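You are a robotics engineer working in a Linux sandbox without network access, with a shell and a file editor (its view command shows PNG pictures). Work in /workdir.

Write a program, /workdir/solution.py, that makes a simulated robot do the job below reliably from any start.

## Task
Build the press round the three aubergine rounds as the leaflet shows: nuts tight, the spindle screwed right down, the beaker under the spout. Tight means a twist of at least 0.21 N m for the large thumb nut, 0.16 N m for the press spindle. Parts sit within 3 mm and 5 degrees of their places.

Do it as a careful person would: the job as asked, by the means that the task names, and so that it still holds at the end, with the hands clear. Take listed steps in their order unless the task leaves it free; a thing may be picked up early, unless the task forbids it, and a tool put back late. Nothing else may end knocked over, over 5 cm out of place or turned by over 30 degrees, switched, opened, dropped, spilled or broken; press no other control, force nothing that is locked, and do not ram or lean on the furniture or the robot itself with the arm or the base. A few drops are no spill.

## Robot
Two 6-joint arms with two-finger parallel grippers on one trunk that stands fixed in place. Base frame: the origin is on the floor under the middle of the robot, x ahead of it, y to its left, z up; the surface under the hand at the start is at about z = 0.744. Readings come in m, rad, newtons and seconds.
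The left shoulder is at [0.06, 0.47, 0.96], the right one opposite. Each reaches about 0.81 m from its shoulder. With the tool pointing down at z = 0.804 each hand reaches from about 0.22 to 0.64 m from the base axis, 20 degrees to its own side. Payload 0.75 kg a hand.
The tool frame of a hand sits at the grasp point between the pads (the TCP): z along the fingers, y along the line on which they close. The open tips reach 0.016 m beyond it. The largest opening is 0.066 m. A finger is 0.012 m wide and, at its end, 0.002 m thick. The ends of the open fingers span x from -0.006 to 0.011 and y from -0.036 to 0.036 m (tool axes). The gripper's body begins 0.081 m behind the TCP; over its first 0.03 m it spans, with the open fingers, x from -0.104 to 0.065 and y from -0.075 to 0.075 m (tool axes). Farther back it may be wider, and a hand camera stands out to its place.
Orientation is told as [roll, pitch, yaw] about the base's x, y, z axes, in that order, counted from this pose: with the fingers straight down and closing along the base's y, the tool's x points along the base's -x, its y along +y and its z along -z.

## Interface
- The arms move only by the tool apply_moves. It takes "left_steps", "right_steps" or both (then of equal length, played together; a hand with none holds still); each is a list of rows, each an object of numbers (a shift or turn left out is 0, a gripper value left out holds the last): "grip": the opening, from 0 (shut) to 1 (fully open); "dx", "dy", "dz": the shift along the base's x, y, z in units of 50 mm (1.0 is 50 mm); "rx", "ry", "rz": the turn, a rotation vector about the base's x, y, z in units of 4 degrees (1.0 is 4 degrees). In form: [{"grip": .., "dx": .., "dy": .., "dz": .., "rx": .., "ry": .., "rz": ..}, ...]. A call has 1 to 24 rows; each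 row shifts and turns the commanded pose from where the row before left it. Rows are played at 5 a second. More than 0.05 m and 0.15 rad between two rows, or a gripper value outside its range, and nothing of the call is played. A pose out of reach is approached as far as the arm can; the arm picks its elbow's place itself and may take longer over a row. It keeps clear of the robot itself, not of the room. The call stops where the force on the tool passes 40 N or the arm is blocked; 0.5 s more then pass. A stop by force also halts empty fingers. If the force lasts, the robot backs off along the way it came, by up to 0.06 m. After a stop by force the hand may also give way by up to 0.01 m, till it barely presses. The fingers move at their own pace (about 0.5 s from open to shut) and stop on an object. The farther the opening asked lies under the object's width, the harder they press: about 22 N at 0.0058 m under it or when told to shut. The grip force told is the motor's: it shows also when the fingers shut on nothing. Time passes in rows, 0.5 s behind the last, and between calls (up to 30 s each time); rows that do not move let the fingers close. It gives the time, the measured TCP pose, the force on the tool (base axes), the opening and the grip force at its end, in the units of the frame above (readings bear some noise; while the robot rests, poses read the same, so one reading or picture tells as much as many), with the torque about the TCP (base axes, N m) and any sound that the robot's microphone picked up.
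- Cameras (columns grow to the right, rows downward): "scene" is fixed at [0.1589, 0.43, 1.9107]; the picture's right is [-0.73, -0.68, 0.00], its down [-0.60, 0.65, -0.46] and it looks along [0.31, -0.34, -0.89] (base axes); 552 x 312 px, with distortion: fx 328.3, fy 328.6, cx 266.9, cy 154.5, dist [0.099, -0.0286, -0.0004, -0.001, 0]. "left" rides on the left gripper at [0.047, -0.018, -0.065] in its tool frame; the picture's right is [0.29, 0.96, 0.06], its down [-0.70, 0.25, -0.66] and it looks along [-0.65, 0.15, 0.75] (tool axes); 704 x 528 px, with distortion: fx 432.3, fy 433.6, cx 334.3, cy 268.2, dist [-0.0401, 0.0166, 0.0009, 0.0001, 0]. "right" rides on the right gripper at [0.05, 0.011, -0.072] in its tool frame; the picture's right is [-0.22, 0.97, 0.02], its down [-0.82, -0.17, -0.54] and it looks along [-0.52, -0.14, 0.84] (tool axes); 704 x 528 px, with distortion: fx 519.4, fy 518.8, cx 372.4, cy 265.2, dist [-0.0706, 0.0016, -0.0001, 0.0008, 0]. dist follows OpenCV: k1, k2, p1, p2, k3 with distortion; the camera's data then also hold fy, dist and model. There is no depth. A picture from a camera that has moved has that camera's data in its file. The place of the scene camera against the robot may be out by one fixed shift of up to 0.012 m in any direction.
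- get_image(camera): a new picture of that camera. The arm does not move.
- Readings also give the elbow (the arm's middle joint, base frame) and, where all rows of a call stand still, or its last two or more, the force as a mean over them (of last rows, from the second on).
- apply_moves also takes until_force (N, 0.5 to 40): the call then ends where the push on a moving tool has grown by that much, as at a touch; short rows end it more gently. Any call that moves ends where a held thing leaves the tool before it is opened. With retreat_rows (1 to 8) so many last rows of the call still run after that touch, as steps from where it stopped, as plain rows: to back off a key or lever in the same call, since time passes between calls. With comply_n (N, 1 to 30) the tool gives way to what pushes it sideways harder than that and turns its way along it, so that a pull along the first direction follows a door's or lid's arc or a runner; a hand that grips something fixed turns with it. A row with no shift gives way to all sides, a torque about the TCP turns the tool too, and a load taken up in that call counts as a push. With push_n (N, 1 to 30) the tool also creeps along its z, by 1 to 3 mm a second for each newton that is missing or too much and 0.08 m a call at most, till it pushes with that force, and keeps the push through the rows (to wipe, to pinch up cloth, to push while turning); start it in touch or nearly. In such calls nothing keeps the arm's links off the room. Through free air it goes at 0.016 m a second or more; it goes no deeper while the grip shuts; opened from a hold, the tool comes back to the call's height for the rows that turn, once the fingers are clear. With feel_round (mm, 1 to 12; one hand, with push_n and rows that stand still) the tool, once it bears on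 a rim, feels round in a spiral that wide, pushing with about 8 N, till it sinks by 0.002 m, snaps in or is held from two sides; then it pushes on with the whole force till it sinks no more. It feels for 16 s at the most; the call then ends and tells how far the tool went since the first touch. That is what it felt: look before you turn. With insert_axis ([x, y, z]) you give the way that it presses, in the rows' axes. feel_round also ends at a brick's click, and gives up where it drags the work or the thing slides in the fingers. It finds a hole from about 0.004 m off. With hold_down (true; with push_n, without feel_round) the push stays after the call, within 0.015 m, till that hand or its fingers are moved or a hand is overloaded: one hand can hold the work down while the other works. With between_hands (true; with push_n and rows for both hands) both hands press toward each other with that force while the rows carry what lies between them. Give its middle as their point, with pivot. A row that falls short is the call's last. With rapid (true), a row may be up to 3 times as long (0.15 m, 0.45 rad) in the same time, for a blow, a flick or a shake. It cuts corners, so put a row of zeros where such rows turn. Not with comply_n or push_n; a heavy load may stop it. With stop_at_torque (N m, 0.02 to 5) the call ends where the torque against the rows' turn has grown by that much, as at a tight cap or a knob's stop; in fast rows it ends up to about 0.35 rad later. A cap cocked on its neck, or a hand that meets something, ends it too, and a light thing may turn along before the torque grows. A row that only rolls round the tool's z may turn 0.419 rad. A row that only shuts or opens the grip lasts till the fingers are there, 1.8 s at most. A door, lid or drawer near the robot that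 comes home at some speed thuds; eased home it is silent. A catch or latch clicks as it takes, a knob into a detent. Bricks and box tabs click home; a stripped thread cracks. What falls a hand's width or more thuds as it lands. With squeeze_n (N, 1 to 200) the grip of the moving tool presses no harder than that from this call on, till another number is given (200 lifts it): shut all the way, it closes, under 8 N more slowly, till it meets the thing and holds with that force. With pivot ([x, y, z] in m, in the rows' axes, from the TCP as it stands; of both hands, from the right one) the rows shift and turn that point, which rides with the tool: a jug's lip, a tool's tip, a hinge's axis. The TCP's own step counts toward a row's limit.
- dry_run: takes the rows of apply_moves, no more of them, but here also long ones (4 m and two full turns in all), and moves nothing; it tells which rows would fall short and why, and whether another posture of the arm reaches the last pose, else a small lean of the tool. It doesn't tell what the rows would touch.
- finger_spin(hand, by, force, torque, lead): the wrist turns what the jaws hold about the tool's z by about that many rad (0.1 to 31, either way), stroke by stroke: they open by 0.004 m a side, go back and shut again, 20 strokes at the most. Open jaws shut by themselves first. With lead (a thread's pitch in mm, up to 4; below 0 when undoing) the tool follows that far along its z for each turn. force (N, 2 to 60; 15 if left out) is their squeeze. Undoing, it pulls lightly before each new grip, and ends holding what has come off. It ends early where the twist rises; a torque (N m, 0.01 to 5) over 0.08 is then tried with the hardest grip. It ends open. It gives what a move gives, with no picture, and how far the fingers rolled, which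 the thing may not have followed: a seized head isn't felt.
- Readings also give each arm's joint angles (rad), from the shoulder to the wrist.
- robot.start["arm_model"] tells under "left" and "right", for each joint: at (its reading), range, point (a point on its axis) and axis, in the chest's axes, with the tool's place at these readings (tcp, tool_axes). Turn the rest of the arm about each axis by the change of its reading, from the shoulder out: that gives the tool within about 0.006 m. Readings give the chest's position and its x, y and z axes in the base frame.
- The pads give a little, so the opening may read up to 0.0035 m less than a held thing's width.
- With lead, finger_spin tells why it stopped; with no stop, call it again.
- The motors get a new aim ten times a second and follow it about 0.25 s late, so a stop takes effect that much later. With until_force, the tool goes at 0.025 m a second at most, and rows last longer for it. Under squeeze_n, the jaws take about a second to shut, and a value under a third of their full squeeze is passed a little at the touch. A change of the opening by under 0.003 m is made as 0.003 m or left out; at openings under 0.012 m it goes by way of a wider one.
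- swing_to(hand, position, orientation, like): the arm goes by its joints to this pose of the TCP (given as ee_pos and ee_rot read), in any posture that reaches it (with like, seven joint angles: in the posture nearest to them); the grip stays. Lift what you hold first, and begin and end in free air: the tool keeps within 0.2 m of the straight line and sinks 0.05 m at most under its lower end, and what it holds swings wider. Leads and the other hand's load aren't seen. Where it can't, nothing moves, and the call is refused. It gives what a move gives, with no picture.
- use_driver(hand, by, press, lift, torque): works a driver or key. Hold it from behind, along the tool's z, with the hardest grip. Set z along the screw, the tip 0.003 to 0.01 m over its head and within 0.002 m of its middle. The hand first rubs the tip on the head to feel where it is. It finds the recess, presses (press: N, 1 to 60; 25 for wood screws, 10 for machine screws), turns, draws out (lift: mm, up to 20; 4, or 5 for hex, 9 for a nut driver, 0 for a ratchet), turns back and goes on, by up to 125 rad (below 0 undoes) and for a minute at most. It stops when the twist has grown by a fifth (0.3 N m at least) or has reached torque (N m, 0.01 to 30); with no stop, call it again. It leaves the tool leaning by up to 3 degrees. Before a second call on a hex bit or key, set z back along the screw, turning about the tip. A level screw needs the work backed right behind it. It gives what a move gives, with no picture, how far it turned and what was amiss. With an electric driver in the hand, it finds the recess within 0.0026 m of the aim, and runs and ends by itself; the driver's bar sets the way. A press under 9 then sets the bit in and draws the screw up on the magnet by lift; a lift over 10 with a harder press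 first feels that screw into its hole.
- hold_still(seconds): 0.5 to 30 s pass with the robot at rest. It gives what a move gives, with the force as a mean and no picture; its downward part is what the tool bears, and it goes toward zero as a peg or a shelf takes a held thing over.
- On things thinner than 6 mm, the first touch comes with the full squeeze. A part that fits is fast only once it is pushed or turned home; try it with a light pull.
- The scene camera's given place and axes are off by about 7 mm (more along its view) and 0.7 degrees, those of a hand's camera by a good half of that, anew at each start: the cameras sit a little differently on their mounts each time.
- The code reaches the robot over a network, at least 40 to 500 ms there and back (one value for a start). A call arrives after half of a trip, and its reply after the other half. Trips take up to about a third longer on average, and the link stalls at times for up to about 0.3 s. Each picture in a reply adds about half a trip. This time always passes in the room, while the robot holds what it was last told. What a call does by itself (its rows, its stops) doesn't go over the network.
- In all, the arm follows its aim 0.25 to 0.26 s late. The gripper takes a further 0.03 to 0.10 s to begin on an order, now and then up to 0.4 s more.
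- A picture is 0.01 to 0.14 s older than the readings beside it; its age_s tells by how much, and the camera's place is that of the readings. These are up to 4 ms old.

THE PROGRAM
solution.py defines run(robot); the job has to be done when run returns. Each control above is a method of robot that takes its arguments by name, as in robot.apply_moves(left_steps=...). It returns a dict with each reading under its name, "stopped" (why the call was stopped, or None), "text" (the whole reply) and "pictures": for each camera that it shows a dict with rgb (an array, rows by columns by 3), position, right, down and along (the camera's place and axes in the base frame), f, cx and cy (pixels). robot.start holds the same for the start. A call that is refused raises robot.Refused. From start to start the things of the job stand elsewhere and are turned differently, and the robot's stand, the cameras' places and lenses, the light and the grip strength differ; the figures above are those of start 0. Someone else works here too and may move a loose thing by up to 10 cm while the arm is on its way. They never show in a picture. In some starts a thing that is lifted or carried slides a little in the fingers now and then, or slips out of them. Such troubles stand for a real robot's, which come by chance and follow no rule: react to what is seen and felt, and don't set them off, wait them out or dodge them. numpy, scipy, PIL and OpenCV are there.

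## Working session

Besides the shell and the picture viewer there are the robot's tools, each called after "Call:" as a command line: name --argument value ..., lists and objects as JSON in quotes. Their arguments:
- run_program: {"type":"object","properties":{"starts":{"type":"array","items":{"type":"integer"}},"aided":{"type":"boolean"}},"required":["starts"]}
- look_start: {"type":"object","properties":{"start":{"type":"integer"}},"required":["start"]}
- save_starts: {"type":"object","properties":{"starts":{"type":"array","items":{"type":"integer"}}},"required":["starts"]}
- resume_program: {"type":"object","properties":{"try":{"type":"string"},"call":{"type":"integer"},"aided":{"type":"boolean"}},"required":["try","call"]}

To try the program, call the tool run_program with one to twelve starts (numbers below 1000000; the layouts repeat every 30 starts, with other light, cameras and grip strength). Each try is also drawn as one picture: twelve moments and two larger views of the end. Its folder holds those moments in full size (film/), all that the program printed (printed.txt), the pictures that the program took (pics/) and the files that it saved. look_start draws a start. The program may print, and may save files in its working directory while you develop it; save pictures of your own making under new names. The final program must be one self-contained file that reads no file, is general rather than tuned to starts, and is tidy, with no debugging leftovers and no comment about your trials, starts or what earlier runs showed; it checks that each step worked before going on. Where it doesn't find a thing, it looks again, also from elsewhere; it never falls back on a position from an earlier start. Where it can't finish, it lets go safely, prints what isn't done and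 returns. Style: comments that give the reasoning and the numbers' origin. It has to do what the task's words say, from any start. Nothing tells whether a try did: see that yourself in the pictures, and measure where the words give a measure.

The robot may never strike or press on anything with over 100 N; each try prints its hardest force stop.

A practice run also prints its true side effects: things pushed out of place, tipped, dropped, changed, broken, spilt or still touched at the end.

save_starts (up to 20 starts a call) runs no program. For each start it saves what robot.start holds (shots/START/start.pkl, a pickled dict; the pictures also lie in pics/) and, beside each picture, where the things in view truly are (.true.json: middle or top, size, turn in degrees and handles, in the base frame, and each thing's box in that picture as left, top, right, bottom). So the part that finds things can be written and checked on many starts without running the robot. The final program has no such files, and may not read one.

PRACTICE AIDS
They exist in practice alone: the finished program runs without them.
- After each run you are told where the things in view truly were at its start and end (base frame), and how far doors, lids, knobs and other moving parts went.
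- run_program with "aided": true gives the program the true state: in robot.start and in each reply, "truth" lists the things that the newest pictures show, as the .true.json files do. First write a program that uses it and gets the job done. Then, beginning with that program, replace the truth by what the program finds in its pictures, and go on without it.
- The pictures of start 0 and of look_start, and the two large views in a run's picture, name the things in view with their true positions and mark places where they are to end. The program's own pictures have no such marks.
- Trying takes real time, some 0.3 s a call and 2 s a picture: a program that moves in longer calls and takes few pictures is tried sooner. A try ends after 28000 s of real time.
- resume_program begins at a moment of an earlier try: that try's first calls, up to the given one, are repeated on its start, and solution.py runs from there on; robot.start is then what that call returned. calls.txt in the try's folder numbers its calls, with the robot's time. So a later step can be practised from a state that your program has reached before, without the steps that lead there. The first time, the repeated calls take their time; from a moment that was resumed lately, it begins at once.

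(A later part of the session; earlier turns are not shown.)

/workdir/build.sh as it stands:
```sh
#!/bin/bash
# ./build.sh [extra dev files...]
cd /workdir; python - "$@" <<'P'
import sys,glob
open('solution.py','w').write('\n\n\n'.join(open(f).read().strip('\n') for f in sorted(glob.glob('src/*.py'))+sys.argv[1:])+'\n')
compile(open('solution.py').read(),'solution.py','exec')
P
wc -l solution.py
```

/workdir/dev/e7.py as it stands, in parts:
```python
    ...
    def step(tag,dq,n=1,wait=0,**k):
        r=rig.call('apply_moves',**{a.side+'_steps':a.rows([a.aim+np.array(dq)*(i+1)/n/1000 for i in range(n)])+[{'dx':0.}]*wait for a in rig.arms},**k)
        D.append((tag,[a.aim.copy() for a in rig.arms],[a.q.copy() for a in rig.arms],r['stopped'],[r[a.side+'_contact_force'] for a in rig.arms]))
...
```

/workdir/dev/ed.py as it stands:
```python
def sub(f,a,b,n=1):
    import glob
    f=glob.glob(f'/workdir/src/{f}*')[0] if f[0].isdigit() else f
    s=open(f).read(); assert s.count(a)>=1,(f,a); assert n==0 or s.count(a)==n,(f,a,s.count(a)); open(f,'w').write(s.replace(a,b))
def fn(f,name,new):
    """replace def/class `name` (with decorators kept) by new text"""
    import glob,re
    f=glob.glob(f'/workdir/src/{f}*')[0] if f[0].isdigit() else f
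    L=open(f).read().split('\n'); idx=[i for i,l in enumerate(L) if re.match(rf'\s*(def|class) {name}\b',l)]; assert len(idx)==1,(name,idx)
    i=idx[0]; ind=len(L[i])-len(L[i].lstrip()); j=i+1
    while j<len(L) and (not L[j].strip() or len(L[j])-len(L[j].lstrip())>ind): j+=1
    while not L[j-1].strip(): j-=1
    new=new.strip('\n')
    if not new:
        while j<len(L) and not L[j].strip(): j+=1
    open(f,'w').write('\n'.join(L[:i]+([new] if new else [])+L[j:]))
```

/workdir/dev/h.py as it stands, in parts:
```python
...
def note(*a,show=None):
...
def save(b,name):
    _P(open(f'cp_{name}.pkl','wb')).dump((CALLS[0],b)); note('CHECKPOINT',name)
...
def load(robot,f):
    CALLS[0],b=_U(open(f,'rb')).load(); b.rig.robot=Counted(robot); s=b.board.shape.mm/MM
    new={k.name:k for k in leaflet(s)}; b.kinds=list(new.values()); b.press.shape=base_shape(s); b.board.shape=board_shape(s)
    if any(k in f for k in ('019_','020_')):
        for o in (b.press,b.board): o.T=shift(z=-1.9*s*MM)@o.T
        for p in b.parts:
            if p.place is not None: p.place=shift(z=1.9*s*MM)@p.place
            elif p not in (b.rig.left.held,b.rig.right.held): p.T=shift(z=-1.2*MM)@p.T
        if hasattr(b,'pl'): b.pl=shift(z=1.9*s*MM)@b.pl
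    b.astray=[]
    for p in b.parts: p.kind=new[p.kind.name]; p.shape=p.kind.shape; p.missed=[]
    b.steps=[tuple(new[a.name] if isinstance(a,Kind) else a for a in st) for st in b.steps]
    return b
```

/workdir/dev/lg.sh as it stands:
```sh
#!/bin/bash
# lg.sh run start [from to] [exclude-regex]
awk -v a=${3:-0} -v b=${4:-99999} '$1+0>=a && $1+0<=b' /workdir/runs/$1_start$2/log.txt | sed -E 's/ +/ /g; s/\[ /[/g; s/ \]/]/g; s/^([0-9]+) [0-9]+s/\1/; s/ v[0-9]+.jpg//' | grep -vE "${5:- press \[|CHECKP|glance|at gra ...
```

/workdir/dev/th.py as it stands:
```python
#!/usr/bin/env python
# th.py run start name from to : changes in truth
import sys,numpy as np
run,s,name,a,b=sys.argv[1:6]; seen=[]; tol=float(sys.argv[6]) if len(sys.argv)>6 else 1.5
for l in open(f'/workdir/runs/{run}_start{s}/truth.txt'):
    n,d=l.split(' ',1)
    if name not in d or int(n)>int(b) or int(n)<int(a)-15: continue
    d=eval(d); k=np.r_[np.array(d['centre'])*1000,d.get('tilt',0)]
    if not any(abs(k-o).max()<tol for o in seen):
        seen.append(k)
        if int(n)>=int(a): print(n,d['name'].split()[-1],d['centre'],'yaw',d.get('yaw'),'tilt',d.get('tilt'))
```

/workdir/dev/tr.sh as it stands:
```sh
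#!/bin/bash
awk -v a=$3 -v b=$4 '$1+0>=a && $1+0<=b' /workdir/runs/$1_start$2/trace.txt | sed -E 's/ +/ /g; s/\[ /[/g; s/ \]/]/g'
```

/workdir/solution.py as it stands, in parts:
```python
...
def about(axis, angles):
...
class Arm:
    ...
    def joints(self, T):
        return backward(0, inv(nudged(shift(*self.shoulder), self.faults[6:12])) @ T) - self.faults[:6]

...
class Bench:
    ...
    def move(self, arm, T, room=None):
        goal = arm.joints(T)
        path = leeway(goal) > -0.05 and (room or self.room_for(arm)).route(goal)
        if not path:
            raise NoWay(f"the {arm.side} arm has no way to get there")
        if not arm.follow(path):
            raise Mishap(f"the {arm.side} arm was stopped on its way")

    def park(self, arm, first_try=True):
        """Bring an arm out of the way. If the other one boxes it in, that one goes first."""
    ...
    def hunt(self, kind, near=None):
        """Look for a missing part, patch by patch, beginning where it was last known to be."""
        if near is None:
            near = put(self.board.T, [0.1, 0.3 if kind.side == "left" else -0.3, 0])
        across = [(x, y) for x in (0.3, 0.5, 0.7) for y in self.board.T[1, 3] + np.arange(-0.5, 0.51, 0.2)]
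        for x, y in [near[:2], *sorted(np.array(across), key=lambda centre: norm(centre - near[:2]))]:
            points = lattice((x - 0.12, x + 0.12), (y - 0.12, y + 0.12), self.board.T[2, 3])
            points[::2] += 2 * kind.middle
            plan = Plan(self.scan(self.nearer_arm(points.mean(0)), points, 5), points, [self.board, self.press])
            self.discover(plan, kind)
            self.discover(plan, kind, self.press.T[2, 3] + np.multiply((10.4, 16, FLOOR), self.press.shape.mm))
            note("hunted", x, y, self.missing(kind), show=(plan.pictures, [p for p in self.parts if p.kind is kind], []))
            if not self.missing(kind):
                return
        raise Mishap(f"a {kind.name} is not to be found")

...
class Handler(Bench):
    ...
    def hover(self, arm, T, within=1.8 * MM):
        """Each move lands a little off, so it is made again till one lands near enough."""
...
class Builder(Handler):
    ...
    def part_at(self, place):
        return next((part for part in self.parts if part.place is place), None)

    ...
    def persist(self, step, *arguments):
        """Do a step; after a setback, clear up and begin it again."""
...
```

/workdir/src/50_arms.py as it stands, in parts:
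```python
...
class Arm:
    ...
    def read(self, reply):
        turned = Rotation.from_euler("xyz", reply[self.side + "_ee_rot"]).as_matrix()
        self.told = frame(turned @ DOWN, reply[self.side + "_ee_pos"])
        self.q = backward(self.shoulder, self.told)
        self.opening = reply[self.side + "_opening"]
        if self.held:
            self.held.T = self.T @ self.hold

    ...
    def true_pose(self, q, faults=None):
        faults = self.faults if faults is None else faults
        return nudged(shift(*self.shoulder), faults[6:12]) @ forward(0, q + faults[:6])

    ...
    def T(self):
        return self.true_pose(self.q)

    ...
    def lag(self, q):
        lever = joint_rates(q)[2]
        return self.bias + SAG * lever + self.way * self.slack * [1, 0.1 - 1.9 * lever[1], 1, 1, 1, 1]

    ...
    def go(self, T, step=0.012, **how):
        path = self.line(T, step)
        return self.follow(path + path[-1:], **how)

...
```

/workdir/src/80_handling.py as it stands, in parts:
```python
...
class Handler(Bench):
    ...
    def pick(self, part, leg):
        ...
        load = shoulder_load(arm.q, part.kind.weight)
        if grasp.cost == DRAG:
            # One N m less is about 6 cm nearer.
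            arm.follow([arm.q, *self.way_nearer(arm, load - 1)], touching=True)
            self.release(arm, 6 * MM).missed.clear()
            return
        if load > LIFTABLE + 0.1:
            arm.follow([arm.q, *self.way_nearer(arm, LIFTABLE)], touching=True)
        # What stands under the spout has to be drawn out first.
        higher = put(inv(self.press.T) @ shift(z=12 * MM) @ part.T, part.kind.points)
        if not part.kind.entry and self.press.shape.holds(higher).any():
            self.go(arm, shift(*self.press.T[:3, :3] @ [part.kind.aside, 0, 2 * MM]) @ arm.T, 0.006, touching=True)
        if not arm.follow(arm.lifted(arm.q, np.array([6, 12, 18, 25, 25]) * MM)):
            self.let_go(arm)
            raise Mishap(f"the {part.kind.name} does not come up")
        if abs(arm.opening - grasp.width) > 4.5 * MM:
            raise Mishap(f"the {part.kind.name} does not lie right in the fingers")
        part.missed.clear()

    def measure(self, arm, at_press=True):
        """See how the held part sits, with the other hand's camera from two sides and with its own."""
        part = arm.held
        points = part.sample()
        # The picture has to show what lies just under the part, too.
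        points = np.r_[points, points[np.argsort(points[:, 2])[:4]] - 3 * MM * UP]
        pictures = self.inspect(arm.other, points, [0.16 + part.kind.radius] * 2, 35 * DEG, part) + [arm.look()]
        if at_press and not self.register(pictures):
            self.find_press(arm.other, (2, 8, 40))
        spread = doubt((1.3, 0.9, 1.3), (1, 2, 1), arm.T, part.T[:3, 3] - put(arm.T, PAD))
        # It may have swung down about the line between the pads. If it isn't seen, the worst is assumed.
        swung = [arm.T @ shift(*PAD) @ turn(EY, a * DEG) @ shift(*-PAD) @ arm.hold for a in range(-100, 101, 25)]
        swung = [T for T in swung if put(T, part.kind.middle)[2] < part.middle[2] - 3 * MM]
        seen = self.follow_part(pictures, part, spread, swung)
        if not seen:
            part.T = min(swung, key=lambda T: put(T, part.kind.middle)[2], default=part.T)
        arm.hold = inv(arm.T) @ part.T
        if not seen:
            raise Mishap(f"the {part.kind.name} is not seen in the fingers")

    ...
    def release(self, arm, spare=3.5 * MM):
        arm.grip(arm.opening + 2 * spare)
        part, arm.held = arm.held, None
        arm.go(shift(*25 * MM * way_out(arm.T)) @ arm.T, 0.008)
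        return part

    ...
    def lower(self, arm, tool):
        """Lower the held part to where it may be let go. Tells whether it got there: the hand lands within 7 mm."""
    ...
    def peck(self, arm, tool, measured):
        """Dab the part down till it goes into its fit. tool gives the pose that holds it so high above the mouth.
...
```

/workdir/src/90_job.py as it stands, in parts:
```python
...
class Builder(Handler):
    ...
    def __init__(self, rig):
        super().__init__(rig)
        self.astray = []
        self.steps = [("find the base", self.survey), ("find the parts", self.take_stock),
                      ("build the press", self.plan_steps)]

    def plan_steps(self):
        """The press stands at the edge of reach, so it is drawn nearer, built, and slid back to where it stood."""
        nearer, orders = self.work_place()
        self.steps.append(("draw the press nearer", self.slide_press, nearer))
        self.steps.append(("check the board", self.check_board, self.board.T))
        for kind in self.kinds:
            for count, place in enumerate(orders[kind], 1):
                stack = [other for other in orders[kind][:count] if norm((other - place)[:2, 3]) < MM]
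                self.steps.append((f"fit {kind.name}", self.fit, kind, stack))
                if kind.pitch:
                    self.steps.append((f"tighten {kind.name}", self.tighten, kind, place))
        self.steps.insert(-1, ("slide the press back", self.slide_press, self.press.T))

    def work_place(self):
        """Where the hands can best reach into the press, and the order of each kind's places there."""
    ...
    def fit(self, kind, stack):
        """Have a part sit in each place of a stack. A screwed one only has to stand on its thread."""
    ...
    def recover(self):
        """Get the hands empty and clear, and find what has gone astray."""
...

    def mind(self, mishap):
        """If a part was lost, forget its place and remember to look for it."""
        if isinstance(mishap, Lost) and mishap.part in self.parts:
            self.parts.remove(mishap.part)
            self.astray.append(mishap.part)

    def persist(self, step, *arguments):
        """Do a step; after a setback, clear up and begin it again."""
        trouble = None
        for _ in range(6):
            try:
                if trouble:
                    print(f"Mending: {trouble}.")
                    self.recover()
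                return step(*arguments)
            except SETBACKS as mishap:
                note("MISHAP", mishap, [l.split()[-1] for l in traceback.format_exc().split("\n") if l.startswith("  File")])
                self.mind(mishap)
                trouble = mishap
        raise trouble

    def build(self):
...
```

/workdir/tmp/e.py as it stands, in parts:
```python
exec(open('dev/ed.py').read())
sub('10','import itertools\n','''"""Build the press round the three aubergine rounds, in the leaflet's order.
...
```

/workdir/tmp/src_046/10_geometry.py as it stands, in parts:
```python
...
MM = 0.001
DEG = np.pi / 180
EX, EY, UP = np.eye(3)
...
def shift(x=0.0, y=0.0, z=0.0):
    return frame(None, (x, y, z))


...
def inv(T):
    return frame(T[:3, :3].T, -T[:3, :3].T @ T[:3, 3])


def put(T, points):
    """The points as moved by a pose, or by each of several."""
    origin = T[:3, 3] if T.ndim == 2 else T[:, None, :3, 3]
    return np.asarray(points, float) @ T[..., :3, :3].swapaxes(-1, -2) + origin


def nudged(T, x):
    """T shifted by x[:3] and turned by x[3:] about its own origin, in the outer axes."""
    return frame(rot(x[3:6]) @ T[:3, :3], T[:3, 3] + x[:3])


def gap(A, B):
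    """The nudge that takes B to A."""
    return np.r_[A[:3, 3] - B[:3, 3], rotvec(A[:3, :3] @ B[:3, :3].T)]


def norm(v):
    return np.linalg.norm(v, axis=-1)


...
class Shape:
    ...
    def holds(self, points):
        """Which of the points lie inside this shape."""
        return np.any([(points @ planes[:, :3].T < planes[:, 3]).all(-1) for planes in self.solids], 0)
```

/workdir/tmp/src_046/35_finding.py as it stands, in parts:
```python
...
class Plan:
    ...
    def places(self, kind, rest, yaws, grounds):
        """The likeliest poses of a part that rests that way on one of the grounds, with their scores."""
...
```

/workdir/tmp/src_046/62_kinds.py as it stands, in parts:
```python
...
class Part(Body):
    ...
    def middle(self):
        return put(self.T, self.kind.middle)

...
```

```bash
cd /workdir; cat > /tmp/e2.py <<'E'
exec(open('dev/ed.py').read())
sub('90','''        self.astray = []
''','''        self.astray, self.orders = [], {}
''')
sub('90','''        nearer, orders = self.work_place()
''','''        nearer, self.orders = self.work_place()
''')
sub('90','''        for kind in self.kinds:
            for count, place in enumerate(orders[kind], 1):
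                stack = [other for other in orders[kind][:count] if norm((other - place)[:2, 3]) < MM]
''','''        for kind, places in self.orders.items():
            for count, place in enumerate(places, 1):
                stack = [other for other in places[:count] if norm((other - place)[:2, 3]) < MM]
''')
sub('90','''    def mind(self, mishap):''','''    def restack(self):
        """The rounds lie loose, so a sleeve or hoop that went wrong over them may have pushed them."""
        if any(step[0] in ("fit sleeve", "fit hoop") for step in self.steps[:1]):
            self.fit(self.kinds[0], self.orders[self.kinds[0]])

    def mind(self, mishap):''')
sub('90','''                    self.recover()
                return step''','''                    self.recover()
                    self.restack()
                return step''')
E
python /tmp/e2.py
python - <<'E'
s=open('/workdir/dev/h.py').read()
if 'b.orders' not in s:
    s=s.replace("    b.steps=[tuple(new","    b.orders={b.kinds[0]:[p.place for p in sorted(b.parts,key=lambda p:p.middle[2]) if p.kind is b.kinds[0] and p.place is not None]}\n    b.steps=[tuple(new")
    open('/workdir/dev/h.py','w').write(s)
E
cat > dev/r7.py <<'E'
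def run(robot):
    b=load(robot,'/workdir/runs/046_start167/cp_19.pkl'); CALLS[0]=348
    b.steps=[(s[0],getattr(b,s[1].__name__),*s[2:]) for s in b.steps[:1]]
    kind,place=b.steps[0][2],b.steps[0][3][0]
    part=next(p for p in b.parts if p.kind is kind); arm=b.rig.right
    for a in b.rig.arms: a.read(robot.start)
    mode=open('/workdir/dev/mode.txt').read().strip()
    try:
        left=b.rig.left; left.aim=left.q+left.lag(left.q)
        want=arm.q-np.array([-0.73,-47.99,-10.68,-2.97,-11.92,-12.14])/1000
        arm.way=np.array([1,1,1,1,-1,-1.]); arm.aim=want+arm.lag(want)
        like=min(kind.likes,key=lambda L:norm(gap(b.press.T@place@L,b.press.T@place)))
        arm.held,arm.hold=part,inv(arm.true_pose(want))@b.press.T@place@shift(z=kind.drop-.5*MM)
        part.T=arm.T@arm.hold
        def tool(height,aside=0.0): return b.press.T@place@shift(aside,0,height)@like@inv(arm.hold)
        low=kind.entry-place[2,3]+4*MM
        if mode=='held':
            for _ in range(2):
                b.go(arm,arm.T,touching=True); b.measure(arm)
                b.peck(arm,lambda h:tool(low-4*MM+h),measured=False)
                if b.lower(arm,tool): break
        b.release(arm); part.place,part.T=place,b.press.T@place
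        b.build()
    except Exception as e: note(traceback.format_exc()); print(repr(e))
    save(b,'end')
E
echo held > dev/mode.txt; ./build.sh dev/h.py dev/r7.py
```

```text
2654 solution.py
```

Call:
resume_program --try "046_start167" --call 348 --aided true

```text
start 167: the program ran to its end; ended at 828 s after 30 calls; force stops 0; side effects: ap base was pushed out of place; picture: runs/047_start167/film.png
truly, at the start (base frame, m): aubergine round middle [0.437, -0.124, 0.763], turned -58.0 degrees; aubergine round middle [0.454, -0.211, 0.763], turned -91.0 degrees; aubergine round middle [0.453, -0.295, 0.763], turned -91.0 degrees; post sleeve middle [0.616, -0.371, 0.778], turned 141.0 degrees; post sleeve middle [0.559, -0.333, 0.778], turned 118.0 degrees; press hoop middle [0.669, -0.239, 0.761], turned 68.0 degrees; press stave middle [0.46, 0.204, 0.801], turned 89.0 degrees; press stave middle [0.486, 0.248, 0.801], turned 83.0 degrees; press stave middle [0.462, 0.316, 0.801], turned 89.0 degrees; press stave middle [0.463, 0.372, 0.801], turned -91.0 degrees; press stave middle [0.523, 0.203, 0.801], turned 89.0 degrees; press stave middle [0.524, 0.259, 0.801], turned 89.0 degrees; press stave middle [0.504, 0.319, 0.801], turned 86.0 degrees; press stave middle [0.527, 0.37, 0.801], turned -95.0 degrees; pressing plate middle [0.547, -0.223, 0.773], turned 145.0 degrees; press crossbar middle [0.62, 0.42, 0.762], turned 154.0 degrees
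truly, at the end (base frame, m): aubergine round middle [0.454, 0.059, 0.865], turned -10.0 degrees; aubergine round middle [0.456, 0.058, 0.848], turned 3.0 degrees; aubergine round middle [0.455, 0.059, 0.832], turned 152.0 degrees; post sleeve middle [0.43, 0.134, 0.837], turned 98.0 degrees; post sleeve middle [0.479, -0.017, 0.837], turned 99.0 degrees; press hoop middle [0.455, 0.058, 0.867], turned 108.0 degrees; press stave middle [0.459, 0.204, 0.801], turned 89.0 degrees; press stave middle [0.484, 0.248, 0.801], turned 83.0 degrees; press stave middle [0.461, 0.316, 0.801], turned 89.0 degrees; press stave middle [0.461, 0.372, 0.801], turned -91.0 degrees; press stave middle [0.522, 0.203, 0.801], turned 89.0 degrees; press stave middle [0.523, 0.259, 0.801], turned 89.0 degrees; press stave middle [0.503, 0.319, 0.801], turned 86.0 degrees; press stave middle [0.525, 0.371, 0.801], turned -95.0 degrees; pressing plate middle [0.546, -0.223, 0.773], turned 145.0 degrees; press crossbar middle [0.618, 0.42, 0.762], turned 154.0 degrees
```

```bash
cd /workdir; W=150 ./dev/lg.sh 047 167; ./dev/tr.sh 047 167 348 366 | grep " r " | cut -c1-230; python dev/th.py 047 167 hoop 348 400 1; echo free > dev/mode.txt
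```

```text
354 followed hoop 0.387 [-4.63 -6.98 21.44 -134.95 -57.12 -1.17]
363 followed hoop 0.490 [-0.33 -0.42 -1.04 2.37 32.46 -13.55]
366 peck [0. 0.] [0.57 0.57 -0.7] [2.3 4.1 5.1] 
367 peck [-0.2 -0.2] [-0.86 0.5 -3.86] [2.5 5. 3.5] 
368 placed [-0.03 1.03 2.49 2.61 -1.12 1.69] 
377 followed hoop 0.551 [-0.05 0.19 0.04 -1.58 1.7 -0.76]
377 checked 0.209 0.140 [0.01 0.2 0.04] 
377 NEXT [] 
349 781 r 2 T 1 [0.21 -0.11 -0.01 -0.01 -2.69 -0.72] dq [0.41 -0.9 2.18 -3.32 -2.81 1.86] way [0 0 0 0 0 0] q [1. 0.76 0.99 0.03 0.81 -0.19] F [3.8, 6.1, 4.8] [-0.06, -0.02, -0.16] 2.6
355 789 r 4 F 1 [-0.6 -1.13 -9.76 -8.41 2.08 4.45] dq [-0.2 6.88 16.94 3. -14.5 -10.04] way [-1 -1 -1 1 1 -1] q [0.97 0.74 0.99 0.19 0.82 -0.25] F [5.1, 7.0, -8.2] [0.29, -0.19, 0.01] 2.6
356 790 r 2 F 1 [-0.38 -0.48 -2.04 -5.94 4.56 6.26] dq [-1.31 4.51 -4.14 4.55 8.55 -7.89] way [0 -1 -1 -1 1 1] q [0.97 0.74 0.97 0.19 0.84 -0.25] F [-0.2, 1.1, -11.5] [0.31, -0.08, -0.03] 2.6
357 791 r 2 F 1 [-0.96 -1.69 -1.96 -5.03 2.25 0.9] dq [-0.19 -3.89 11.57 0.1 -2.02 -1.9] way [1 -1 1 -1 -1 1] q [0.97 0.73 0.98 0.19 0.83 -0.24] F [17.6, 23.8, -1.5] [-0.23, 0.41, 0.06] 2.6
358 792 r 2 F 1 [-0.57 -0.99 -0.67 -3.29 1.36 -1.04] dq [0.27 -2.64 5.69 -1.87 0.13 1.95] way [0 1 -1 0 1 0] q [0.97 0.74 0.98 0.19 0.84 -0.24] F [-11.5, -18.5, -3.6] [-0.32, 0.26, 0.06] 2.6
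364 801 r 2 F 1 [-0.15 -0.84 -2.21 -2.99 3.33 -1.98] dq [-0.53 0.67 4.65 0.25 -1.18 1.46] way [1 -1 1 -1 -1 -1] q [0.97 0.73 1. 0.16 0.8 -0.24] F [15.4, 21.0, -2.6] [-0.16, 0.4, 0.0] 2.6
365 802 r 2 F 1 [-0.24 0.56 0.59 4.24 -0.1 -1.01] dq [0.49 -1.29 1.96 2.19 -4.35 0.47] way [1 -1 -1 0 0 0] q [0.98 0.72 1. 0.16 0.8 -0.24] F [-0.6, -0.4, -9.7] [0.27, -0.13, -0.07] 2.6
366 804 r 8 T 1 [0.53 0.52 4.18 5.81 -6.23 0.97] dq [0.04 -5.1 -1.71 -1.14 -1.37 -1.17] way [0 1 1 1 -1 -1] q [0.98 0.73 1.01 0.17 0.78 -0.25] F [2.3, 4.1, 5.1] [-0.22, 0.31, 0.09] 2.6
349 hoop [0.455, 0.059, 0.93] yaw 109.0 tilt 8
350 hoop [0.455, 0.059, 0.93] yaw 109.0 tilt 7
355 hoop [0.454, 0.057, 0.932] yaw 108.0 tilt 1
356 hoop [0.455, 0.058, 0.939] yaw 108.0 tilt 2
357 hoop [0.454, 0.057, 0.939] yaw 108.0 tilt 2
358 hoop [0.454, 0.057, 0.94] yaw 107.0 tilt 2
364 hoop [0.455, 0.057, 0.94] yaw 108.0 tilt 0
365 hoop [0.455, 0.059, 0.942] yaw 108.0 tilt 0
366 hoop [0.455, 0.058, 0.936] yaw 108.0 tilt 1
367 hoop [0.454, 0.058, 0.933] yaw 108.0 tilt 1
368 hoop [0.455, 0.059, 0.873] yaw 108.0 tilt 1
369 hoop [0.455, 0.058, 0.867] yaw 108.0 tilt 0
```

Call:
resume_program --try "046_start167" --call 348 --aided true

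```text
start 167: the program ran to its end; ended at 1246 s after 198 calls; force stops 0; side effects: ap base was pushed out of place; picture: runs/048_start167/film.png
truly, at the start (base frame, m): aubergine round middle [0.437, -0.124, 0.763], turned -58.0 degrees; aubergine round middle [0.454, -0.211, 0.763], turned -91.0 degrees; aubergine round middle [0.453, -0.295, 0.763], turned -91.0 degrees; post sleeve middle [0.616, -0.371, 0.778], turned 141.0 degrees; post sleeve middle [0.559, -0.333, 0.778], turned 118.0 degrees; press hoop middle [0.669, -0.239, 0.761], turned 68.0 degrees; press stave middle [0.46, 0.204, 0.801], turned 89.0 degrees; press stave middle [0.486, 0.248, 0.801], turned 83.0 degrees; press stave middle [0.462, 0.316, 0.801], turned 89.0 degrees; press stave middle [0.463, 0.372, 0.801], turned -91.0 degrees; press stave middle [0.523, 0.203, 0.801], turned 89.0 degrees; press stave middle [0.524, 0.259, 0.801], turned 89.0 degrees; press stave middle [0.504, 0.319, 0.801], turned 86.0 degrees; press stave middle [0.527, 0.37, 0.801], turned -95.0 degrees; pressing plate middle [0.547, -0.223, 0.773], turned 145.0 degrees; press crossbar middle [0.62, 0.42, 0.762], turned 154.0 degrees
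truly, at the end (base frame, m): aubergine round middle [0.447, 0.063, 0.865], turned -14.0 degrees; aubergine round middle [0.448, 0.062, 0.848], turned -1.0 degrees; aubergine round middle [0.448, 0.063, 0.832], turned 149.0 degrees; post sleeve middle [0.427, 0.139, 0.837], turned 95.0 degrees; post sleeve middle [0.467, -0.015, 0.837], turned 96.0 degrees; press hoop middle [0.445, 0.062, 0.93], turned 103.0 degrees; press stave middle [0.458, 0.204, 0.801], turned 89.0 degrees; press stave middle [0.484, 0.248, 0.801], turned 83.0 degrees; press stave middle [0.46, 0.316, 0.801], turned 89.0 degrees; press stave middle [0.461, 0.372, 0.801], turned -91.0 degrees; press stave middle [0.522, 0.203, 0.801], turned 89.0 degrees; press stave middle [0.523, 0.259, 0.801], turned 89.0 degrees; press stave middle [0.503, 0.319, 0.801], turned 86.0 degrees; press stave middle [0.525, 0.371, 0.801], turned -95.0 degrees; pressing plate middle [0.546, -0.223, 0.773], turned 145.0 degrees; press crossbar middle [0.618, 0.42, 0.762], turned 154.0 degrees
Mending: the hoop does not sit in its place.
Checking: the hoop has slipped out of the fingers over its place.
Mending: the hoop does not sit in its place.
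Checking: the hoop has slipped out of the fingers over its place.
Mending: the hoop does not sit in its place.
Checking: the hoop has slipped out of the fingers over its place.
Mending: the hoop does not sit in its place.
Checking: the hoop has slipped out of the fingers over its place.
Mending: the hoop does not sit in its place.
Checking: the hoop has slipped out of the fingers over its place.
Stopped: the hoop does not sit in its place. Not done: fit hoop
```

```bash
cd /workdir; W=150 ./dev/lg.sh 048 167 0 440; ./dev/tr.sh 048 167 380 394 | cut -c1-230; python dev/th.py 048 167 hoop 348 440 1
```

```text
356 followed hoop 0.505 [1.34 0.22 63. -87.48 -82.23 13.16]
356 checked 62.965 6.920 [1.35 -0.21 63.] 
365 followed hoop 0.522 [-0.22 0.39 0.64 -3.12 2.84 -1.32]
365 checked 63.610 6.935 [1.27 0.23 63.64] 
365 MISHAP the hoop does not sit in its place ['persist', 'fit'] 
370 followed aubergine round 0.645 [-0.06 -0.02 -0.01 -0. -0. -0.]
370 followed aubergine round 0.353 [-0.62 0.24 -0.01 0. -0. -0.]
370 followed aubergine round 0.570 [-0.03 0.07 -0.05 1.63 2.93 -0.01]
370 checked 0.564 0.222 [0.11 0.53 0.18] 
370 checked 0.387 0.043 [0.34 0.18 0.06] 
370 checked 0.809 0.335 [-0.45 0.7 0.14] 
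376 followed hoop 0.496 [-0.44 -0.17 -0.38 1.92 -3.53 -1.98]
380 plan hoop left 1.199 3.729 [-0.13 0.22 -0.97] [0.27 -0.25 -0.93] False 
384 gripped 4.100 3.729 [-0. 0.7 -0.97 3.16 -1.84 -1.55] 
385 turn 0.050 
386 STOP stopped in row 3 (left hand): the held thing left the tool; the commanded pose is now the measured one 
391 followed hoop 0.391 [-1.82 -0.48 62.91 -124.33 28.54 -27.65]
391 checked 62.877 7.479 [-1.87 0.11 62.91] 
401 followed hoop 0.546 [-0.52 -0.17 0.82 -2.36 5.15 -1.16]
401 checked 63.712 7.690 [-2.42 0.11 63.73] 
401 MISHAP the hoop does not sit in its place ['persist', 'fit'] 
408 followed aubergine round 0.665 [-0. -0.08 -0. -0. 0. -0.]
408 followed aubergine round 0.330 [-0.24 -0.08 -0. -0. -0. -0.]
408 followed aubergine round 0.620 [0.02 -0.01 -0.01 0.1 -1.36 -0.]
408 checked 0.490 0.222 [0.08 0.45 0.17] 
408 checked 0.199 0.043 [0.09 0.17 0.06] 
408 checked 0.791 0.257 [-0.43 0.69 0.12] 
415 followed hoop 0.533 [-0.25 0.15 0.25 -3.16 -1.18 -3.56]
418 plan hoop left 1.360 3.729 [0. 0.13 -0.99] [0. -0.25 -0.97] False 
421 gripped 4.100 3.729 [0.1 0.22 -0.52 0.33 0.2 -4.47] 
422 STOP stopped in row 5 (left hand): the held thing left the tool; the commanded pose is now the measured one 
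427 followed hoop 0.431 [-2.29 -0.89 63.72 -134.5 64.75 -30.15]
427 checked 63.673 8.725 [-2.44 -0.19 63.72] 
437 followed hoop 0.539 [-0.09 0.11 0.31 -1.42 5.4 0.53]
437 checked 63.978 8.926 [-2.49 -0.06 64.03] 
437 MISHAP the hoop does not sit in its place ['persist', 'fit'] 
380 854 l 2 F 1 [-0.45 -0.07 -0.3 0.19 -1.8 -4.56] dq [-0.71 -1.59 3.97 0.14 -3.58 3.88] way [1 1 1 -1 -1 1] q [-0.9 0.52 1.17 0.02 1.06 -0.21] F [2.0, -3.4, 5.4] [0.32, 0.13, 0.0] 14.1
382 855 l 5 T 1 [0.48 -0.4 1.49 -2.35 -1.25 0.74] dq [0.34 -0.44 -3.68 -0.37 1.53 -0.26] way [-1 1 1 1 -1 -1] q [-0.9 0.54 1.22 0.03 1. -0.22] F [2.9, -3.1, 5.4] [0.22, 0.28, -0.01] 14.1
383 856 l 2 T 1 [-0.01 0.7 -0.99 0.95 -0.12 1.3] dq [0.39 -0.86 4.69 1.28 -3.06 -1.48] way [0 0 1 0 -1 0] q [-0.9 0.54 1.23 0.03 0.99 -0.22] F [9.1, -9.9, 4.1] [0.21, 0.23, 0.02] 14.1
385 859 l 5 F 1 [-4.15 0.93 -12.87 26.3 17.21 -8.25] dq [-5.24 15.36 10.02 0.96 5.71 3.66] way [0 -1 -1 -1 1 1] q [-0.91 0.54 1.18 0.03 1.07 -0.21] F [-7.5, 9.6, -18.0] [-0.42, -0.05, -0.23] 4.8
387 865 l 20 F 1 [0.9 -0.71 16.28 -5.84 -44.07 3.78] dq [15.02 -17.98 -40.52 -21.9 19.8 8.59] way [1 -1 1 -1 1 1] q [0.4 -0.46 1.9 -0.07 1.66 0.38] F [9.3, 2.3, 5.5] [0.18, -0.24, 0.08] 0.0
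388 870 r 21 F 1 [2.78 -1.92 -1.97 -9.05 2.81 -5.07] dq [-5.3 7.51 -7.54 -1.55 9.02 -2.39] way [1 1 -1 -1 -1 1] q [1.05 0.57 0.94 -0.23 1.36 -0.03] F [-8.5, -14.6, -4.0] [-0.28, 0.32, -0.04] 65.9
390 873 r 11 F 1 [1.86 -0.23 -1.32 -9.92 -1.86 13.8] dq [0.27 16.66 -31.04 -13.41 19.41 6.19] way [-1 1 1 1 1 -1] q [0.46 0.73 1.05 0.86 1.41 -1.01] F [-4.1, -0.8, 3.3] [-0.11, -0.17, -0.11] 65.9
392 878 r 16 F 1 [1.87 -0.24 -2.39 -3.44 -6.11 3.29] dq [2.84 0.91 7.3 -1.03 -15.15 -0.5] way [-1 -1 1 -1 1 1] q [-0.36 -0.44 1.94 -0.02 1.63 -0.37] F [9.9, -3.4, 4.6] [-0.04, -0.36, 0.05] 65.9
394 885 l 23 F 1 [-1.17 1.66 -2.55 9.53 1.1 4.29] dq [-3.47 3.92 3.29 2.74 7.84 -5.83] way [-1 1 1 1 -1 -1] q [-1.05 0.16 2.11 0.95 0.57 -0.16] F [0.2, -1.7, 5.2] [0.21, 0.0, 0.28] 65.9
349 hoop [0.455, 0.059, 0.93] yaw 109.0 tilt 8
351 hoop [0.455, 0.059, 0.93] yaw 109.0 tilt 7
385 hoop [0.452, 0.058, 0.931] yaw 107.0 tilt 8
386 hoop [0.452, 0.058, 0.931] yaw 107.0 tilt 7
422 hoop [0.45, 0.06, 0.931] yaw 105.0 tilt 9
```

```bash
cd /workdir; cat > /tmp/e3.py <<'E'
exec(open('dev/ed.py').read())
sub('80','''        # What stands under the spout has to be drawn out first.
        higher = put(inv(self.press.T) @ shift(z=12 * MM) @ part.T, part.kind.points)
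        if not part.kind.entry and self.press.shape.holds(higher).any():
            self.go(arm, shift(*self.press.T[:3, :3] @ [part.kind.aside, 0, 2 * MM]) @ arm.T, 0.006, touching=True)
''','''        if norm(part.middle[:2] - (self.press.T @ part.kind.places)[:, :2, 3]).min() < 12 * MM:
            self.unseat(arm)
''')
sub('80','''    def measure(self, arm, at_press=True):''','''    def unseat(self, arm):
        """Free a part that is taken from its place: level it, or it would jam, and draw it from under the spout."""
        part = arm.held
        out = self.press.T[:3, :3] @ [0 if part.kind.entry else part.kind.aside, 0, 3 * MM]
        upright = np.cross(part.T[:3, 2] * part.T[2, 2], UP)
        if abs(part.T[2, 2]) > np.cos(15 * DEG):
            arm.go(nudged(part.T, np.r_[out, upright]) @ inv(arm.hold), 0.006, touching=True)

    def measure(self, arm, at_press=True):''')
E
python /tmp/e3.py; grep -n -A4 "^def nudged" src/10*; ./build.sh dev/h.py dev/r7.py
```

```text
67:def nudged(T, x):
68-    """T shifted by x[:3] and turned by x[3:] about its own origin, in the outer axes."""
69-    return frame(rot(x[3:6]) @ T[:3, :3], T[:3, 3] + x[:3])
70-
71-
2660 solution.py
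```

Call:
resume_program --try "046_start167" --call 348 --aided true

```text
start 167: the program ran to its end; ended at 1680 s after 314 calls; force stops 0; side effects: ap base was pushed out of place; picture: runs/049_start167/film.png
truly, at the start (base frame, m): aubergine round middle [0.437, -0.124, 0.763], turned -58.0 degrees; aubergine round middle [0.454, -0.211, 0.763], turned -91.0 degrees; aubergine round middle [0.453, -0.295, 0.763], turned -91.0 degrees; post sleeve middle [0.616, -0.371, 0.778], turned 141.0 degrees; post sleeve middle [0.559, -0.333, 0.778], turned 118.0 degrees; press hoop middle [0.669, -0.239, 0.761], turned 68.0 degrees; press stave middle [0.46, 0.204, 0.801], turned 89.0 degrees; press stave middle [0.486, 0.248, 0.801], turned 83.0 degrees; press stave middle [0.462, 0.316, 0.801], turned 89.0 degrees; press stave middle [0.463, 0.372, 0.801], turned -91.0 degrees; press stave middle [0.523, 0.203, 0.801], turned 89.0 degrees; press stave middle [0.524, 0.259, 0.801], turned 89.0 degrees; press stave middle [0.504, 0.319, 0.801], turned 86.0 degrees; press stave middle [0.527, 0.37, 0.801], turned -95.0 degrees; pressing plate middle [0.547, -0.223, 0.773], turned 145.0 degrees; press crossbar middle [0.62, 0.42, 0.762], turned 154.0 degrees
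truly, at the end (base frame, m): aubergine round middle [0.465, 0.078, 0.865], turned -107.0 degrees; aubergine round middle [0.464, 0.077, 0.848], turned -94.0 degrees; aubergine round middle [0.465, 0.078, 0.832], turned 56.0 degrees; post sleeve middle [0.542, 0.094, 0.837], turned 1.0 degrees; post sleeve middle [0.386, 0.063, 0.837], turned 2.0 degrees; press hoop middle [0.463, 0.078, 0.867], turned 11.0 degrees; press stave middle [0.455, 0.222, 0.801], turned 89.0 degrees; press stave middle [0.481, 0.266, 0.801], turned 83.0 degrees; press stave middle [0.457, 0.334, 0.801], turned 89.0 degrees; press stave middle [0.458, 0.39, 0.801], turned -91.0 degrees; press stave middle [0.519, 0.221, 0.801], turned 89.0 degrees; press stave middle [0.52, 0.277, 0.801], turned 89.0 degrees; press stave middle [0.5, 0.337, 0.801], turned 86.0 degrees; press stave middle [0.522, 0.388, 0.801], turned -94.0 degrees; pressing plate middle [0.543, -0.205, 0.773], turned 145.0 degrees; press crossbar middle [0.615, 0.438, 0.762], turned 154.0 degrees
Mending: the hoop does not sit in its place.
Mending: the hoop has slipped out of the fingers.
Mending: a hoop is not to be found.
Mending: the press is not to be seen.
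Mending: the press is not to be seen.
Stopped: the press is not to be seen. Not done: fit hoop
```

```bash
cd /workdir; W=150 ./dev/lg.sh 049 167 370 440; ./dev/tr.sh 049 167 380 400 | cut -c1-230; python dev/th.py 049 167 hoop 348 440 1
```

```text
370 followed aubergine round 0.650 [-0.04 0.02 -0.01 -0. -0. -0.]
370 followed aubergine round 0.347 [-0.59 0.13 -0. -0. -0. -0.]
370 followed aubergine round 0.567 [-0.04 0.08 -0.06 2.89 2.86 -0.01]
370 checked 0.600 0.222 [0.14 0.56 0.18] 
370 checked 0.350 0.043 [0.34 0.07 0.06] 
370 checked 0.805 0.339 [-0.45 0.71 0.12] 
376 followed hoop 0.497 [-0.09 -0.44 -0.01 2.53 -3.3 0.23]
378 plan hoop left 1.192 3.729 [-0.13 0.22 -0.97] [0.28 -0.25 -0.93] False 
381 gripped 4.100 3.729 [0.03 0.26 0.01 -0.13 -0.11 -0.11] 
386 STOP stopped in row 24 (left hand): the held thing left the tool; the commanded pose is now the measured one 
386 MISHAP the hoop has slipped out of the fingers ['persist', 'fit', 'fetch', 'pick', 'unseat', 'go', 'follow', 'play', 'send'] 
401 hoop [0.34 0.24 0.19 0.17 0.16 0.15] 
401 hoop [0.31 0.29 0.29 0.26 0.26 0.25 0.24 0.23 0.23 0.22 0.2 0.2 0.18 0.18 0.17] 
401 hoop [0.55 0.29 0.21 0.2 0.2 0.18] 
401 hoop [0.56 0.55 0.54 0.54 0.44 0.24 0.23 0.22 0.21 0.21 0.2 0.2 0.2 0.2 0.19] 
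401 hunted 0.494 0.126 1
412 hoop [0.31 0.26 0.19 0.17 0.15 0.13] 
412 hoop [0.32 0.32 0.32 0.31 0.29 0.28 0.27 0.26 0.26 0.26 0.25 0.25 0.24 0.22 0.19] 
412 hoop [0.57 0.27 0.22 0.21 0.2 0.18] 
412 hoop [0.55 0.54 0.52 0.29 0.26 0.22 0.22 0.22 0.21 0.21 0.21 0.2 0.2 0.2 0.19] 
412 confirming hoop 0.669 [0.47 0.08 0.83] 
416 followed hoop 0.270 [0. 0. 0. 0. 0. 0.]
416 hunted 0.500 0.136 1
429 hoop [0.25 0.23 0.23 0.23 0.22 0.2] 
429 hoop [0.3 0.29 0.26 0.23 0.22 0.22 0.21 0.2 0.2 0.2 0.19 0.19 0.19 0.18 0.18] 
429 hoop [0.45 0.31 0.24 0.23 0.22 0.21] 
429 hoop [0.4 0.35 0.34 0.29 0.26 0.26 0.25 0.24 0.23 0.23 0.22 0.22 0.22 0.21 0.19] 
429 hunted 0.500 -0.064 1
380 852 l 5 T 1 [-0.68 -0.44 0.3 -2.09 -1.01 -2.6] dq [-1.07 -2.05 3.02 -1.03 -3.36 1.59] way [1 1 1 0 -1 0] q [-0.9 0.54 1.22 0.03 1. -0.22] F [1.8, -3.8, 5.1] [0.22, 0.24, 0.04] 14.1
388 888 l 34 F 1 [1.61 -1.68 9.45 10.79 -9.97 -2.58] dq [-15.21 -2.74 -29.52 6.61 19.12 -12.02] way [1 -1 1 1 -1 -1] q [0.37 -0.44 1.91 -0.04 1.66 0.36] F [8.7, 1.9, 6.8] [-0.16, 0.23, -0.06] 0.0
390 894 l 19 F 1 [2.2 -0.54 5.86 5.87 2.95 0.53] dq [0.04 -3.4 -21.4 34.06 11.79 -41.63] way [-1 1 -1 -1 -1 -1] q [-0.47 0.22 1.88 -1.12 0.73 -1.19] F [-8.1, 4.2, 0.6] [0.05, 0.1, -0.36] 65.9
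392 897 l 11 F 1 [-1.06 0.19 -3.38 8.71 6.17 -3.49] dq [-2.08 3.89 2.28 5.08 3.37 -1.09] way [1 1 -1 1 1 1] q [-0.46 0.5 1.1 -0.74 1.47 -1.3] F [-16.1, 7.7, -5.6] [-0.21, -0.12, 0.18] 65.9
394 899 l 8 F 1 [-0.75 0.22 0.83 7.49 3.6 -2.84] dq [-1.3 3.92 -12.38 5.09 15.57 -4.02] way [-1 1 -1 1 -1 -1] q [-0.66 0.65 0.9 -0.38 1.19 -2.07] F [-17.1, 14.1, -3.6] [0.13, 0.28, -0.14] 65.9
396 902 l 9 F 1 [0.35 -0.54 -2.23 2.64 5.46 1.21] dq [-0.44 6.51 -5.75 0.31 5.2 -2.24] way [1 -1 1 1 -1 -1] q [-0.63 0.48 1.3 -0.05 0.67 -2.79] F [15.0, -11.2, 1.0] [0.26, 0.21, -0.03] 65.9
400 914 l 51 F 1 [0.08 -0.93 -0.16 0.98 6.44 -4.64] dq [1.69 1.92 -5.66 -12.2 -0.65 14.02] way [-1 -1 1 1 -1 1] q [-1.03 0.25 1.59 0.82 0.87 2.19] F [8.2, -13.7, 2.0] [0.17, 0.15, 0.16] 65.9
349 hoop [0.455, 0.059, 0.93] yaw 109.0 tilt 8
351 hoop [0.455, 0.059, 0.93] yaw 109.0 tilt 7
382 hoop [0.473, 0.065, 0.923] yaw 99.0 tilt 7
383 hoop [0.503, 0.067, 0.923] yaw 79.0 tilt 8
384 hoop [0.498, 0.052, 0.919] yaw 39.0 tilt 8
385 hoop [0.433, 0.062, 0.89] yaw -21.0 tilt 7
386 hoop [0.463, 0.078, 0.867] yaw 11.0 tilt 0
```

```bash
cd /workdir; cat > /tmp/e4.py <<'E'
exec(open('dev/ed.py').read())
fn('80','unseat','''    def unseat(self, arm):
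        """Free a part that is taken from its place: level it, or it would jam, and draw it from under the spout."""
        kind, T = arm.held.kind, arm.T @ arm.hold
        out = self.press.T[:3, :3] @ [0 if kind.entry else kind.aside, 0, 3 * MM]
        upright = np.cross(T[:3, 2] * T[2, 2], UP)
        if abs(T[2, 2]) > np.cos(15 * DEG):
            arm.go(nudged(T, np.r_[out, upright]) @ inv(arm.hold), 0.006, touching=True)
''')
E
python /tmp/e4.py; grep -n -B2 -A10 "def unseat" src/80*; sed -i 's/for _ in range(6):\n            try/X/' src/90_job.py; ./build.sh dev/h.py dev/r7.py; python - <<'E'
s=open('/workdir/solution.py').read()
a='''        trouble = None
        for _ in range(6):'''
assert a in s
open('/workdir/solution.py','w').write(s.replace(a,a.replace('6','3')).replace("for x, y in [near[:2], *sorted(np.array(across), key=lambda centre: norm(centre - near[:2]))]:","for x, y in [near[:2]]:"))
E
```

```text
99-        part.missed.clear()
100-
101:    def unseat(self, arm):
102-        """Free a part that is taken from its place: level it, or it would jam, and draw it from under the spout."""
103-        kind, T = arm.held.kind, arm.T @ arm.hold
104-        out = self.press.T[:3, :3] @ [0 if kind.entry else kind.aside, 0, 3 * MM]
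105-        upright = np.cross(T[:3, 2] * T[2, 2], UP)
106-        if abs(T[2, 2]) > np.cos(15 * DEG):
107-            arm.go(nudged(T, np.r_[out, upright]) @ inv(arm.hold), 0.006, touching=True)
108-
109-    def measure(self, arm, at_press=True):
110-        """See how the held part sits, with the other hand's camera from two sides and with its own."""
111-        part = arm.held
2660 solution.py
```

Call:
resume_program --try "046_start167" --call 348 --aided true

```text
start 167: the program ran to its end; ended at 918 s after 64 calls; force stops 0; side effects: ap base was pushed out of place; picture: runs/050_start167/film.png
truly, at the start (base frame, m): aubergine round middle [0.437, -0.124, 0.763], turned -58.0 degrees; aubergine round middle [0.454, -0.211, 0.763], turned -91.0 degrees; aubergine round middle [0.453, -0.295, 0.763], turned -91.0 degrees; post sleeve middle [0.616, -0.371, 0.778], turned 141.0 degrees; post sleeve middle [0.559, -0.333, 0.778], turned 118.0 degrees; press hoop middle [0.669, -0.239, 0.761], turned 68.0 degrees; press stave middle [0.46, 0.204, 0.801], turned 89.0 degrees; press stave middle [0.486, 0.248, 0.801], turned 83.0 degrees; press stave middle [0.462, 0.316, 0.801], turned 89.0 degrees; press stave middle [0.463, 0.372, 0.801], turned -91.0 degrees; press stave middle [0.523, 0.203, 0.801], turned 89.0 degrees; press stave middle [0.524, 0.259, 0.801], turned 89.0 degrees; press stave middle [0.504, 0.319, 0.801], turned 86.0 degrees; press stave middle [0.527, 0.37, 0.801], turned -95.0 degrees; pressing plate middle [0.547, -0.223, 0.773], turned 145.0 degrees; press crossbar middle [0.62, 0.42, 0.762], turned 154.0 degrees
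truly, at the end (base frame, m): aubergine round middle [0.454, 0.059, 0.865], turned -10.0 degrees; aubergine round middle [0.455, 0.058, 0.848], turned 3.0 degrees; aubergine round middle [0.455, 0.059, 0.832], turned 152.0 degrees; post sleeve middle [0.43, 0.133, 0.837], turned 98.0 degrees; post sleeve middle [0.479, -0.017, 0.837], turned 99.0 degrees; press hoop middle [0.455, 0.059, 0.867], turned 108.0 degrees; press stave middle [0.458, 0.204, 0.801], turned 89.0 degrees; press stave middle [0.484, 0.248, 0.801], turned 83.0 degrees; press stave middle [0.46, 0.316, 0.801], turned 89.0 degrees; press stave middle [0.461, 0.372, 0.801], turned -91.0 degrees; press stave middle [0.522, 0.203, 0.801], turned 89.0 degrees; press stave middle [0.523, 0.259, 0.801], turned 89.0 degrees; press stave middle [0.503, 0.319, 0.801], turned 86.0 degrees; press stave middle [0.525, 0.371, 0.801], turned -95.0 degrees; pressing plate middle [0.546, -0.223, 0.773], turned 145.0 degrees; press crossbar middle [0.618, 0.42, 0.762], turned 154.0 degrees
Mending: the hoop does not sit in its place.
```

```bash
cd /workdir; python - <<'E'
s=open('/workdir/dev/r7.py').read()
s=s.replace("        b.release(arm); part.place","""        if mode=='far':
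            b.go(arm,arm.T,touching=True); b.measure(arm); b.hover(arm,tool(low),2.5*MM)
            b.go(arm,tool(kind.clear-place[2,3])); base=arm.T
            for q2 in (0.5,0.47,0.52,0.45):
                T=base
                while arm.joints(T)[2]>q2: T=shift(*0.5*MM*about(2,arm.joints(base)[0])[:,0])@T
                b.move(arm,T); note('stretched',arm.q)
                if q2==0.45: break
                for k in range(4):
                    try: b.park(b.rig.left); b.park(arm); break
                    except Mishap as e: note('RETREAT',e)
            b.recover()
            bk=b.kinds[-1]; b.persist(b.fit,bk,bk.places)
            b.part_at(bk.places[0]).place=None; b.persist(b.fit,bk,bk.places); return
        b.release(arm); part.place""")
open('/workdir/dev/r7.py','w').write(s)
E
echo far > dev/mode.txt; ./build.sh dev/h.py dev/r7.py; python - <<'E'
s=open('/workdir/solution.py').read()
a='''        trouble = None
        for _ in range(6):'''
assert a in s
open('/workdir/solution.py','w').write(s.replace(a,a.replace('6','2')).replace("for x, y in [near[:2], *sorted(np.array(across), key=lambda centre: norm(centre - near[:2]))]:","for x, y in [near[:2]]:"))
E
```

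```text
2674 solution.py
```

Call:
resume_program --try "046_start167" --call 348 --aided true

```text
start 167: the program ran to its end; ended at 1056 s after 109 calls; force stops 0; side effects: ap base was pushed out of place; picture: runs/051_start167/film.png
truly, at the start (base frame, m): aubergine round middle [0.437, -0.124, 0.763], turned -58.0 degrees; aubergine round middle [0.454, -0.211, 0.763], turned -91.0 degrees; aubergine round middle [0.453, -0.295, 0.763], turned -91.0 degrees; post sleeve middle [0.616, -0.371, 0.778], turned 141.0 degrees; post sleeve middle [0.559, -0.333, 0.778], turned 118.0 degrees; press hoop middle [0.669, -0.239, 0.761], turned 68.0 degrees; press stave middle [0.46, 0.204, 0.801], turned 89.0 degrees; press stave middle [0.486, 0.248, 0.801], turned 83.0 degrees; press stave middle [0.462, 0.316, 0.801], turned 89.0 degrees; press stave middle [0.463, 0.372, 0.801], turned -91.0 degrees; press stave middle [0.523, 0.203, 0.801], turned 89.0 degrees; press stave middle [0.524, 0.259, 0.801], turned 89.0 degrees; press stave middle [0.504, 0.319, 0.801], turned 86.0 degrees; press stave middle [0.527, 0.37, 0.801], turned -95.0 degrees; pressing plate middle [0.547, -0.223, 0.773], turned 145.0 degrees; press crossbar middle [0.62, 0.42, 0.762], turned 154.0 degrees
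truly, at the end (base frame, m): aubergine round middle [0.454, 0.059, 0.865], turned -10.0 degrees; aubergine round middle [0.456, 0.058, 0.848], turned 3.0 degrees; aubergine round middle [0.455, 0.059, 0.832], turned 152.0 degrees; post sleeve middle [0.43, 0.134, 0.837], turned 98.0 degrees; post sleeve middle [0.479, -0.017, 0.837], turned 99.0 degrees; press hoop middle [0.269, -0.114, 0.75], turned 95.0 degrees; press stave middle [0.459, 0.204, 0.801], turned 89.0 degrees; press stave middle [0.484, 0.248, 0.801], turned 83.0 degrees; press stave middle [0.461, 0.316, 0.801], turned 89.0 degrees; press stave middle [0.461, 0.372, 0.801], turned -91.0 degrees; press stave middle [0.522, 0.203, 0.801], turned 89.0 degrees; press stave middle [0.523, 0.259, 0.801], turned 89.0 degrees; press stave middle [0.503, 0.319, 0.801], turned 86.0 degrees; press stave middle [0.525, 0.371, 0.801], turned -95.0 degrees; pressing plate middle [0.546, -0.223, 0.773], turned 145.0 degrees; press crossbar middle [0.618, 0.42, 0.762], turned 154.0 degrees
```

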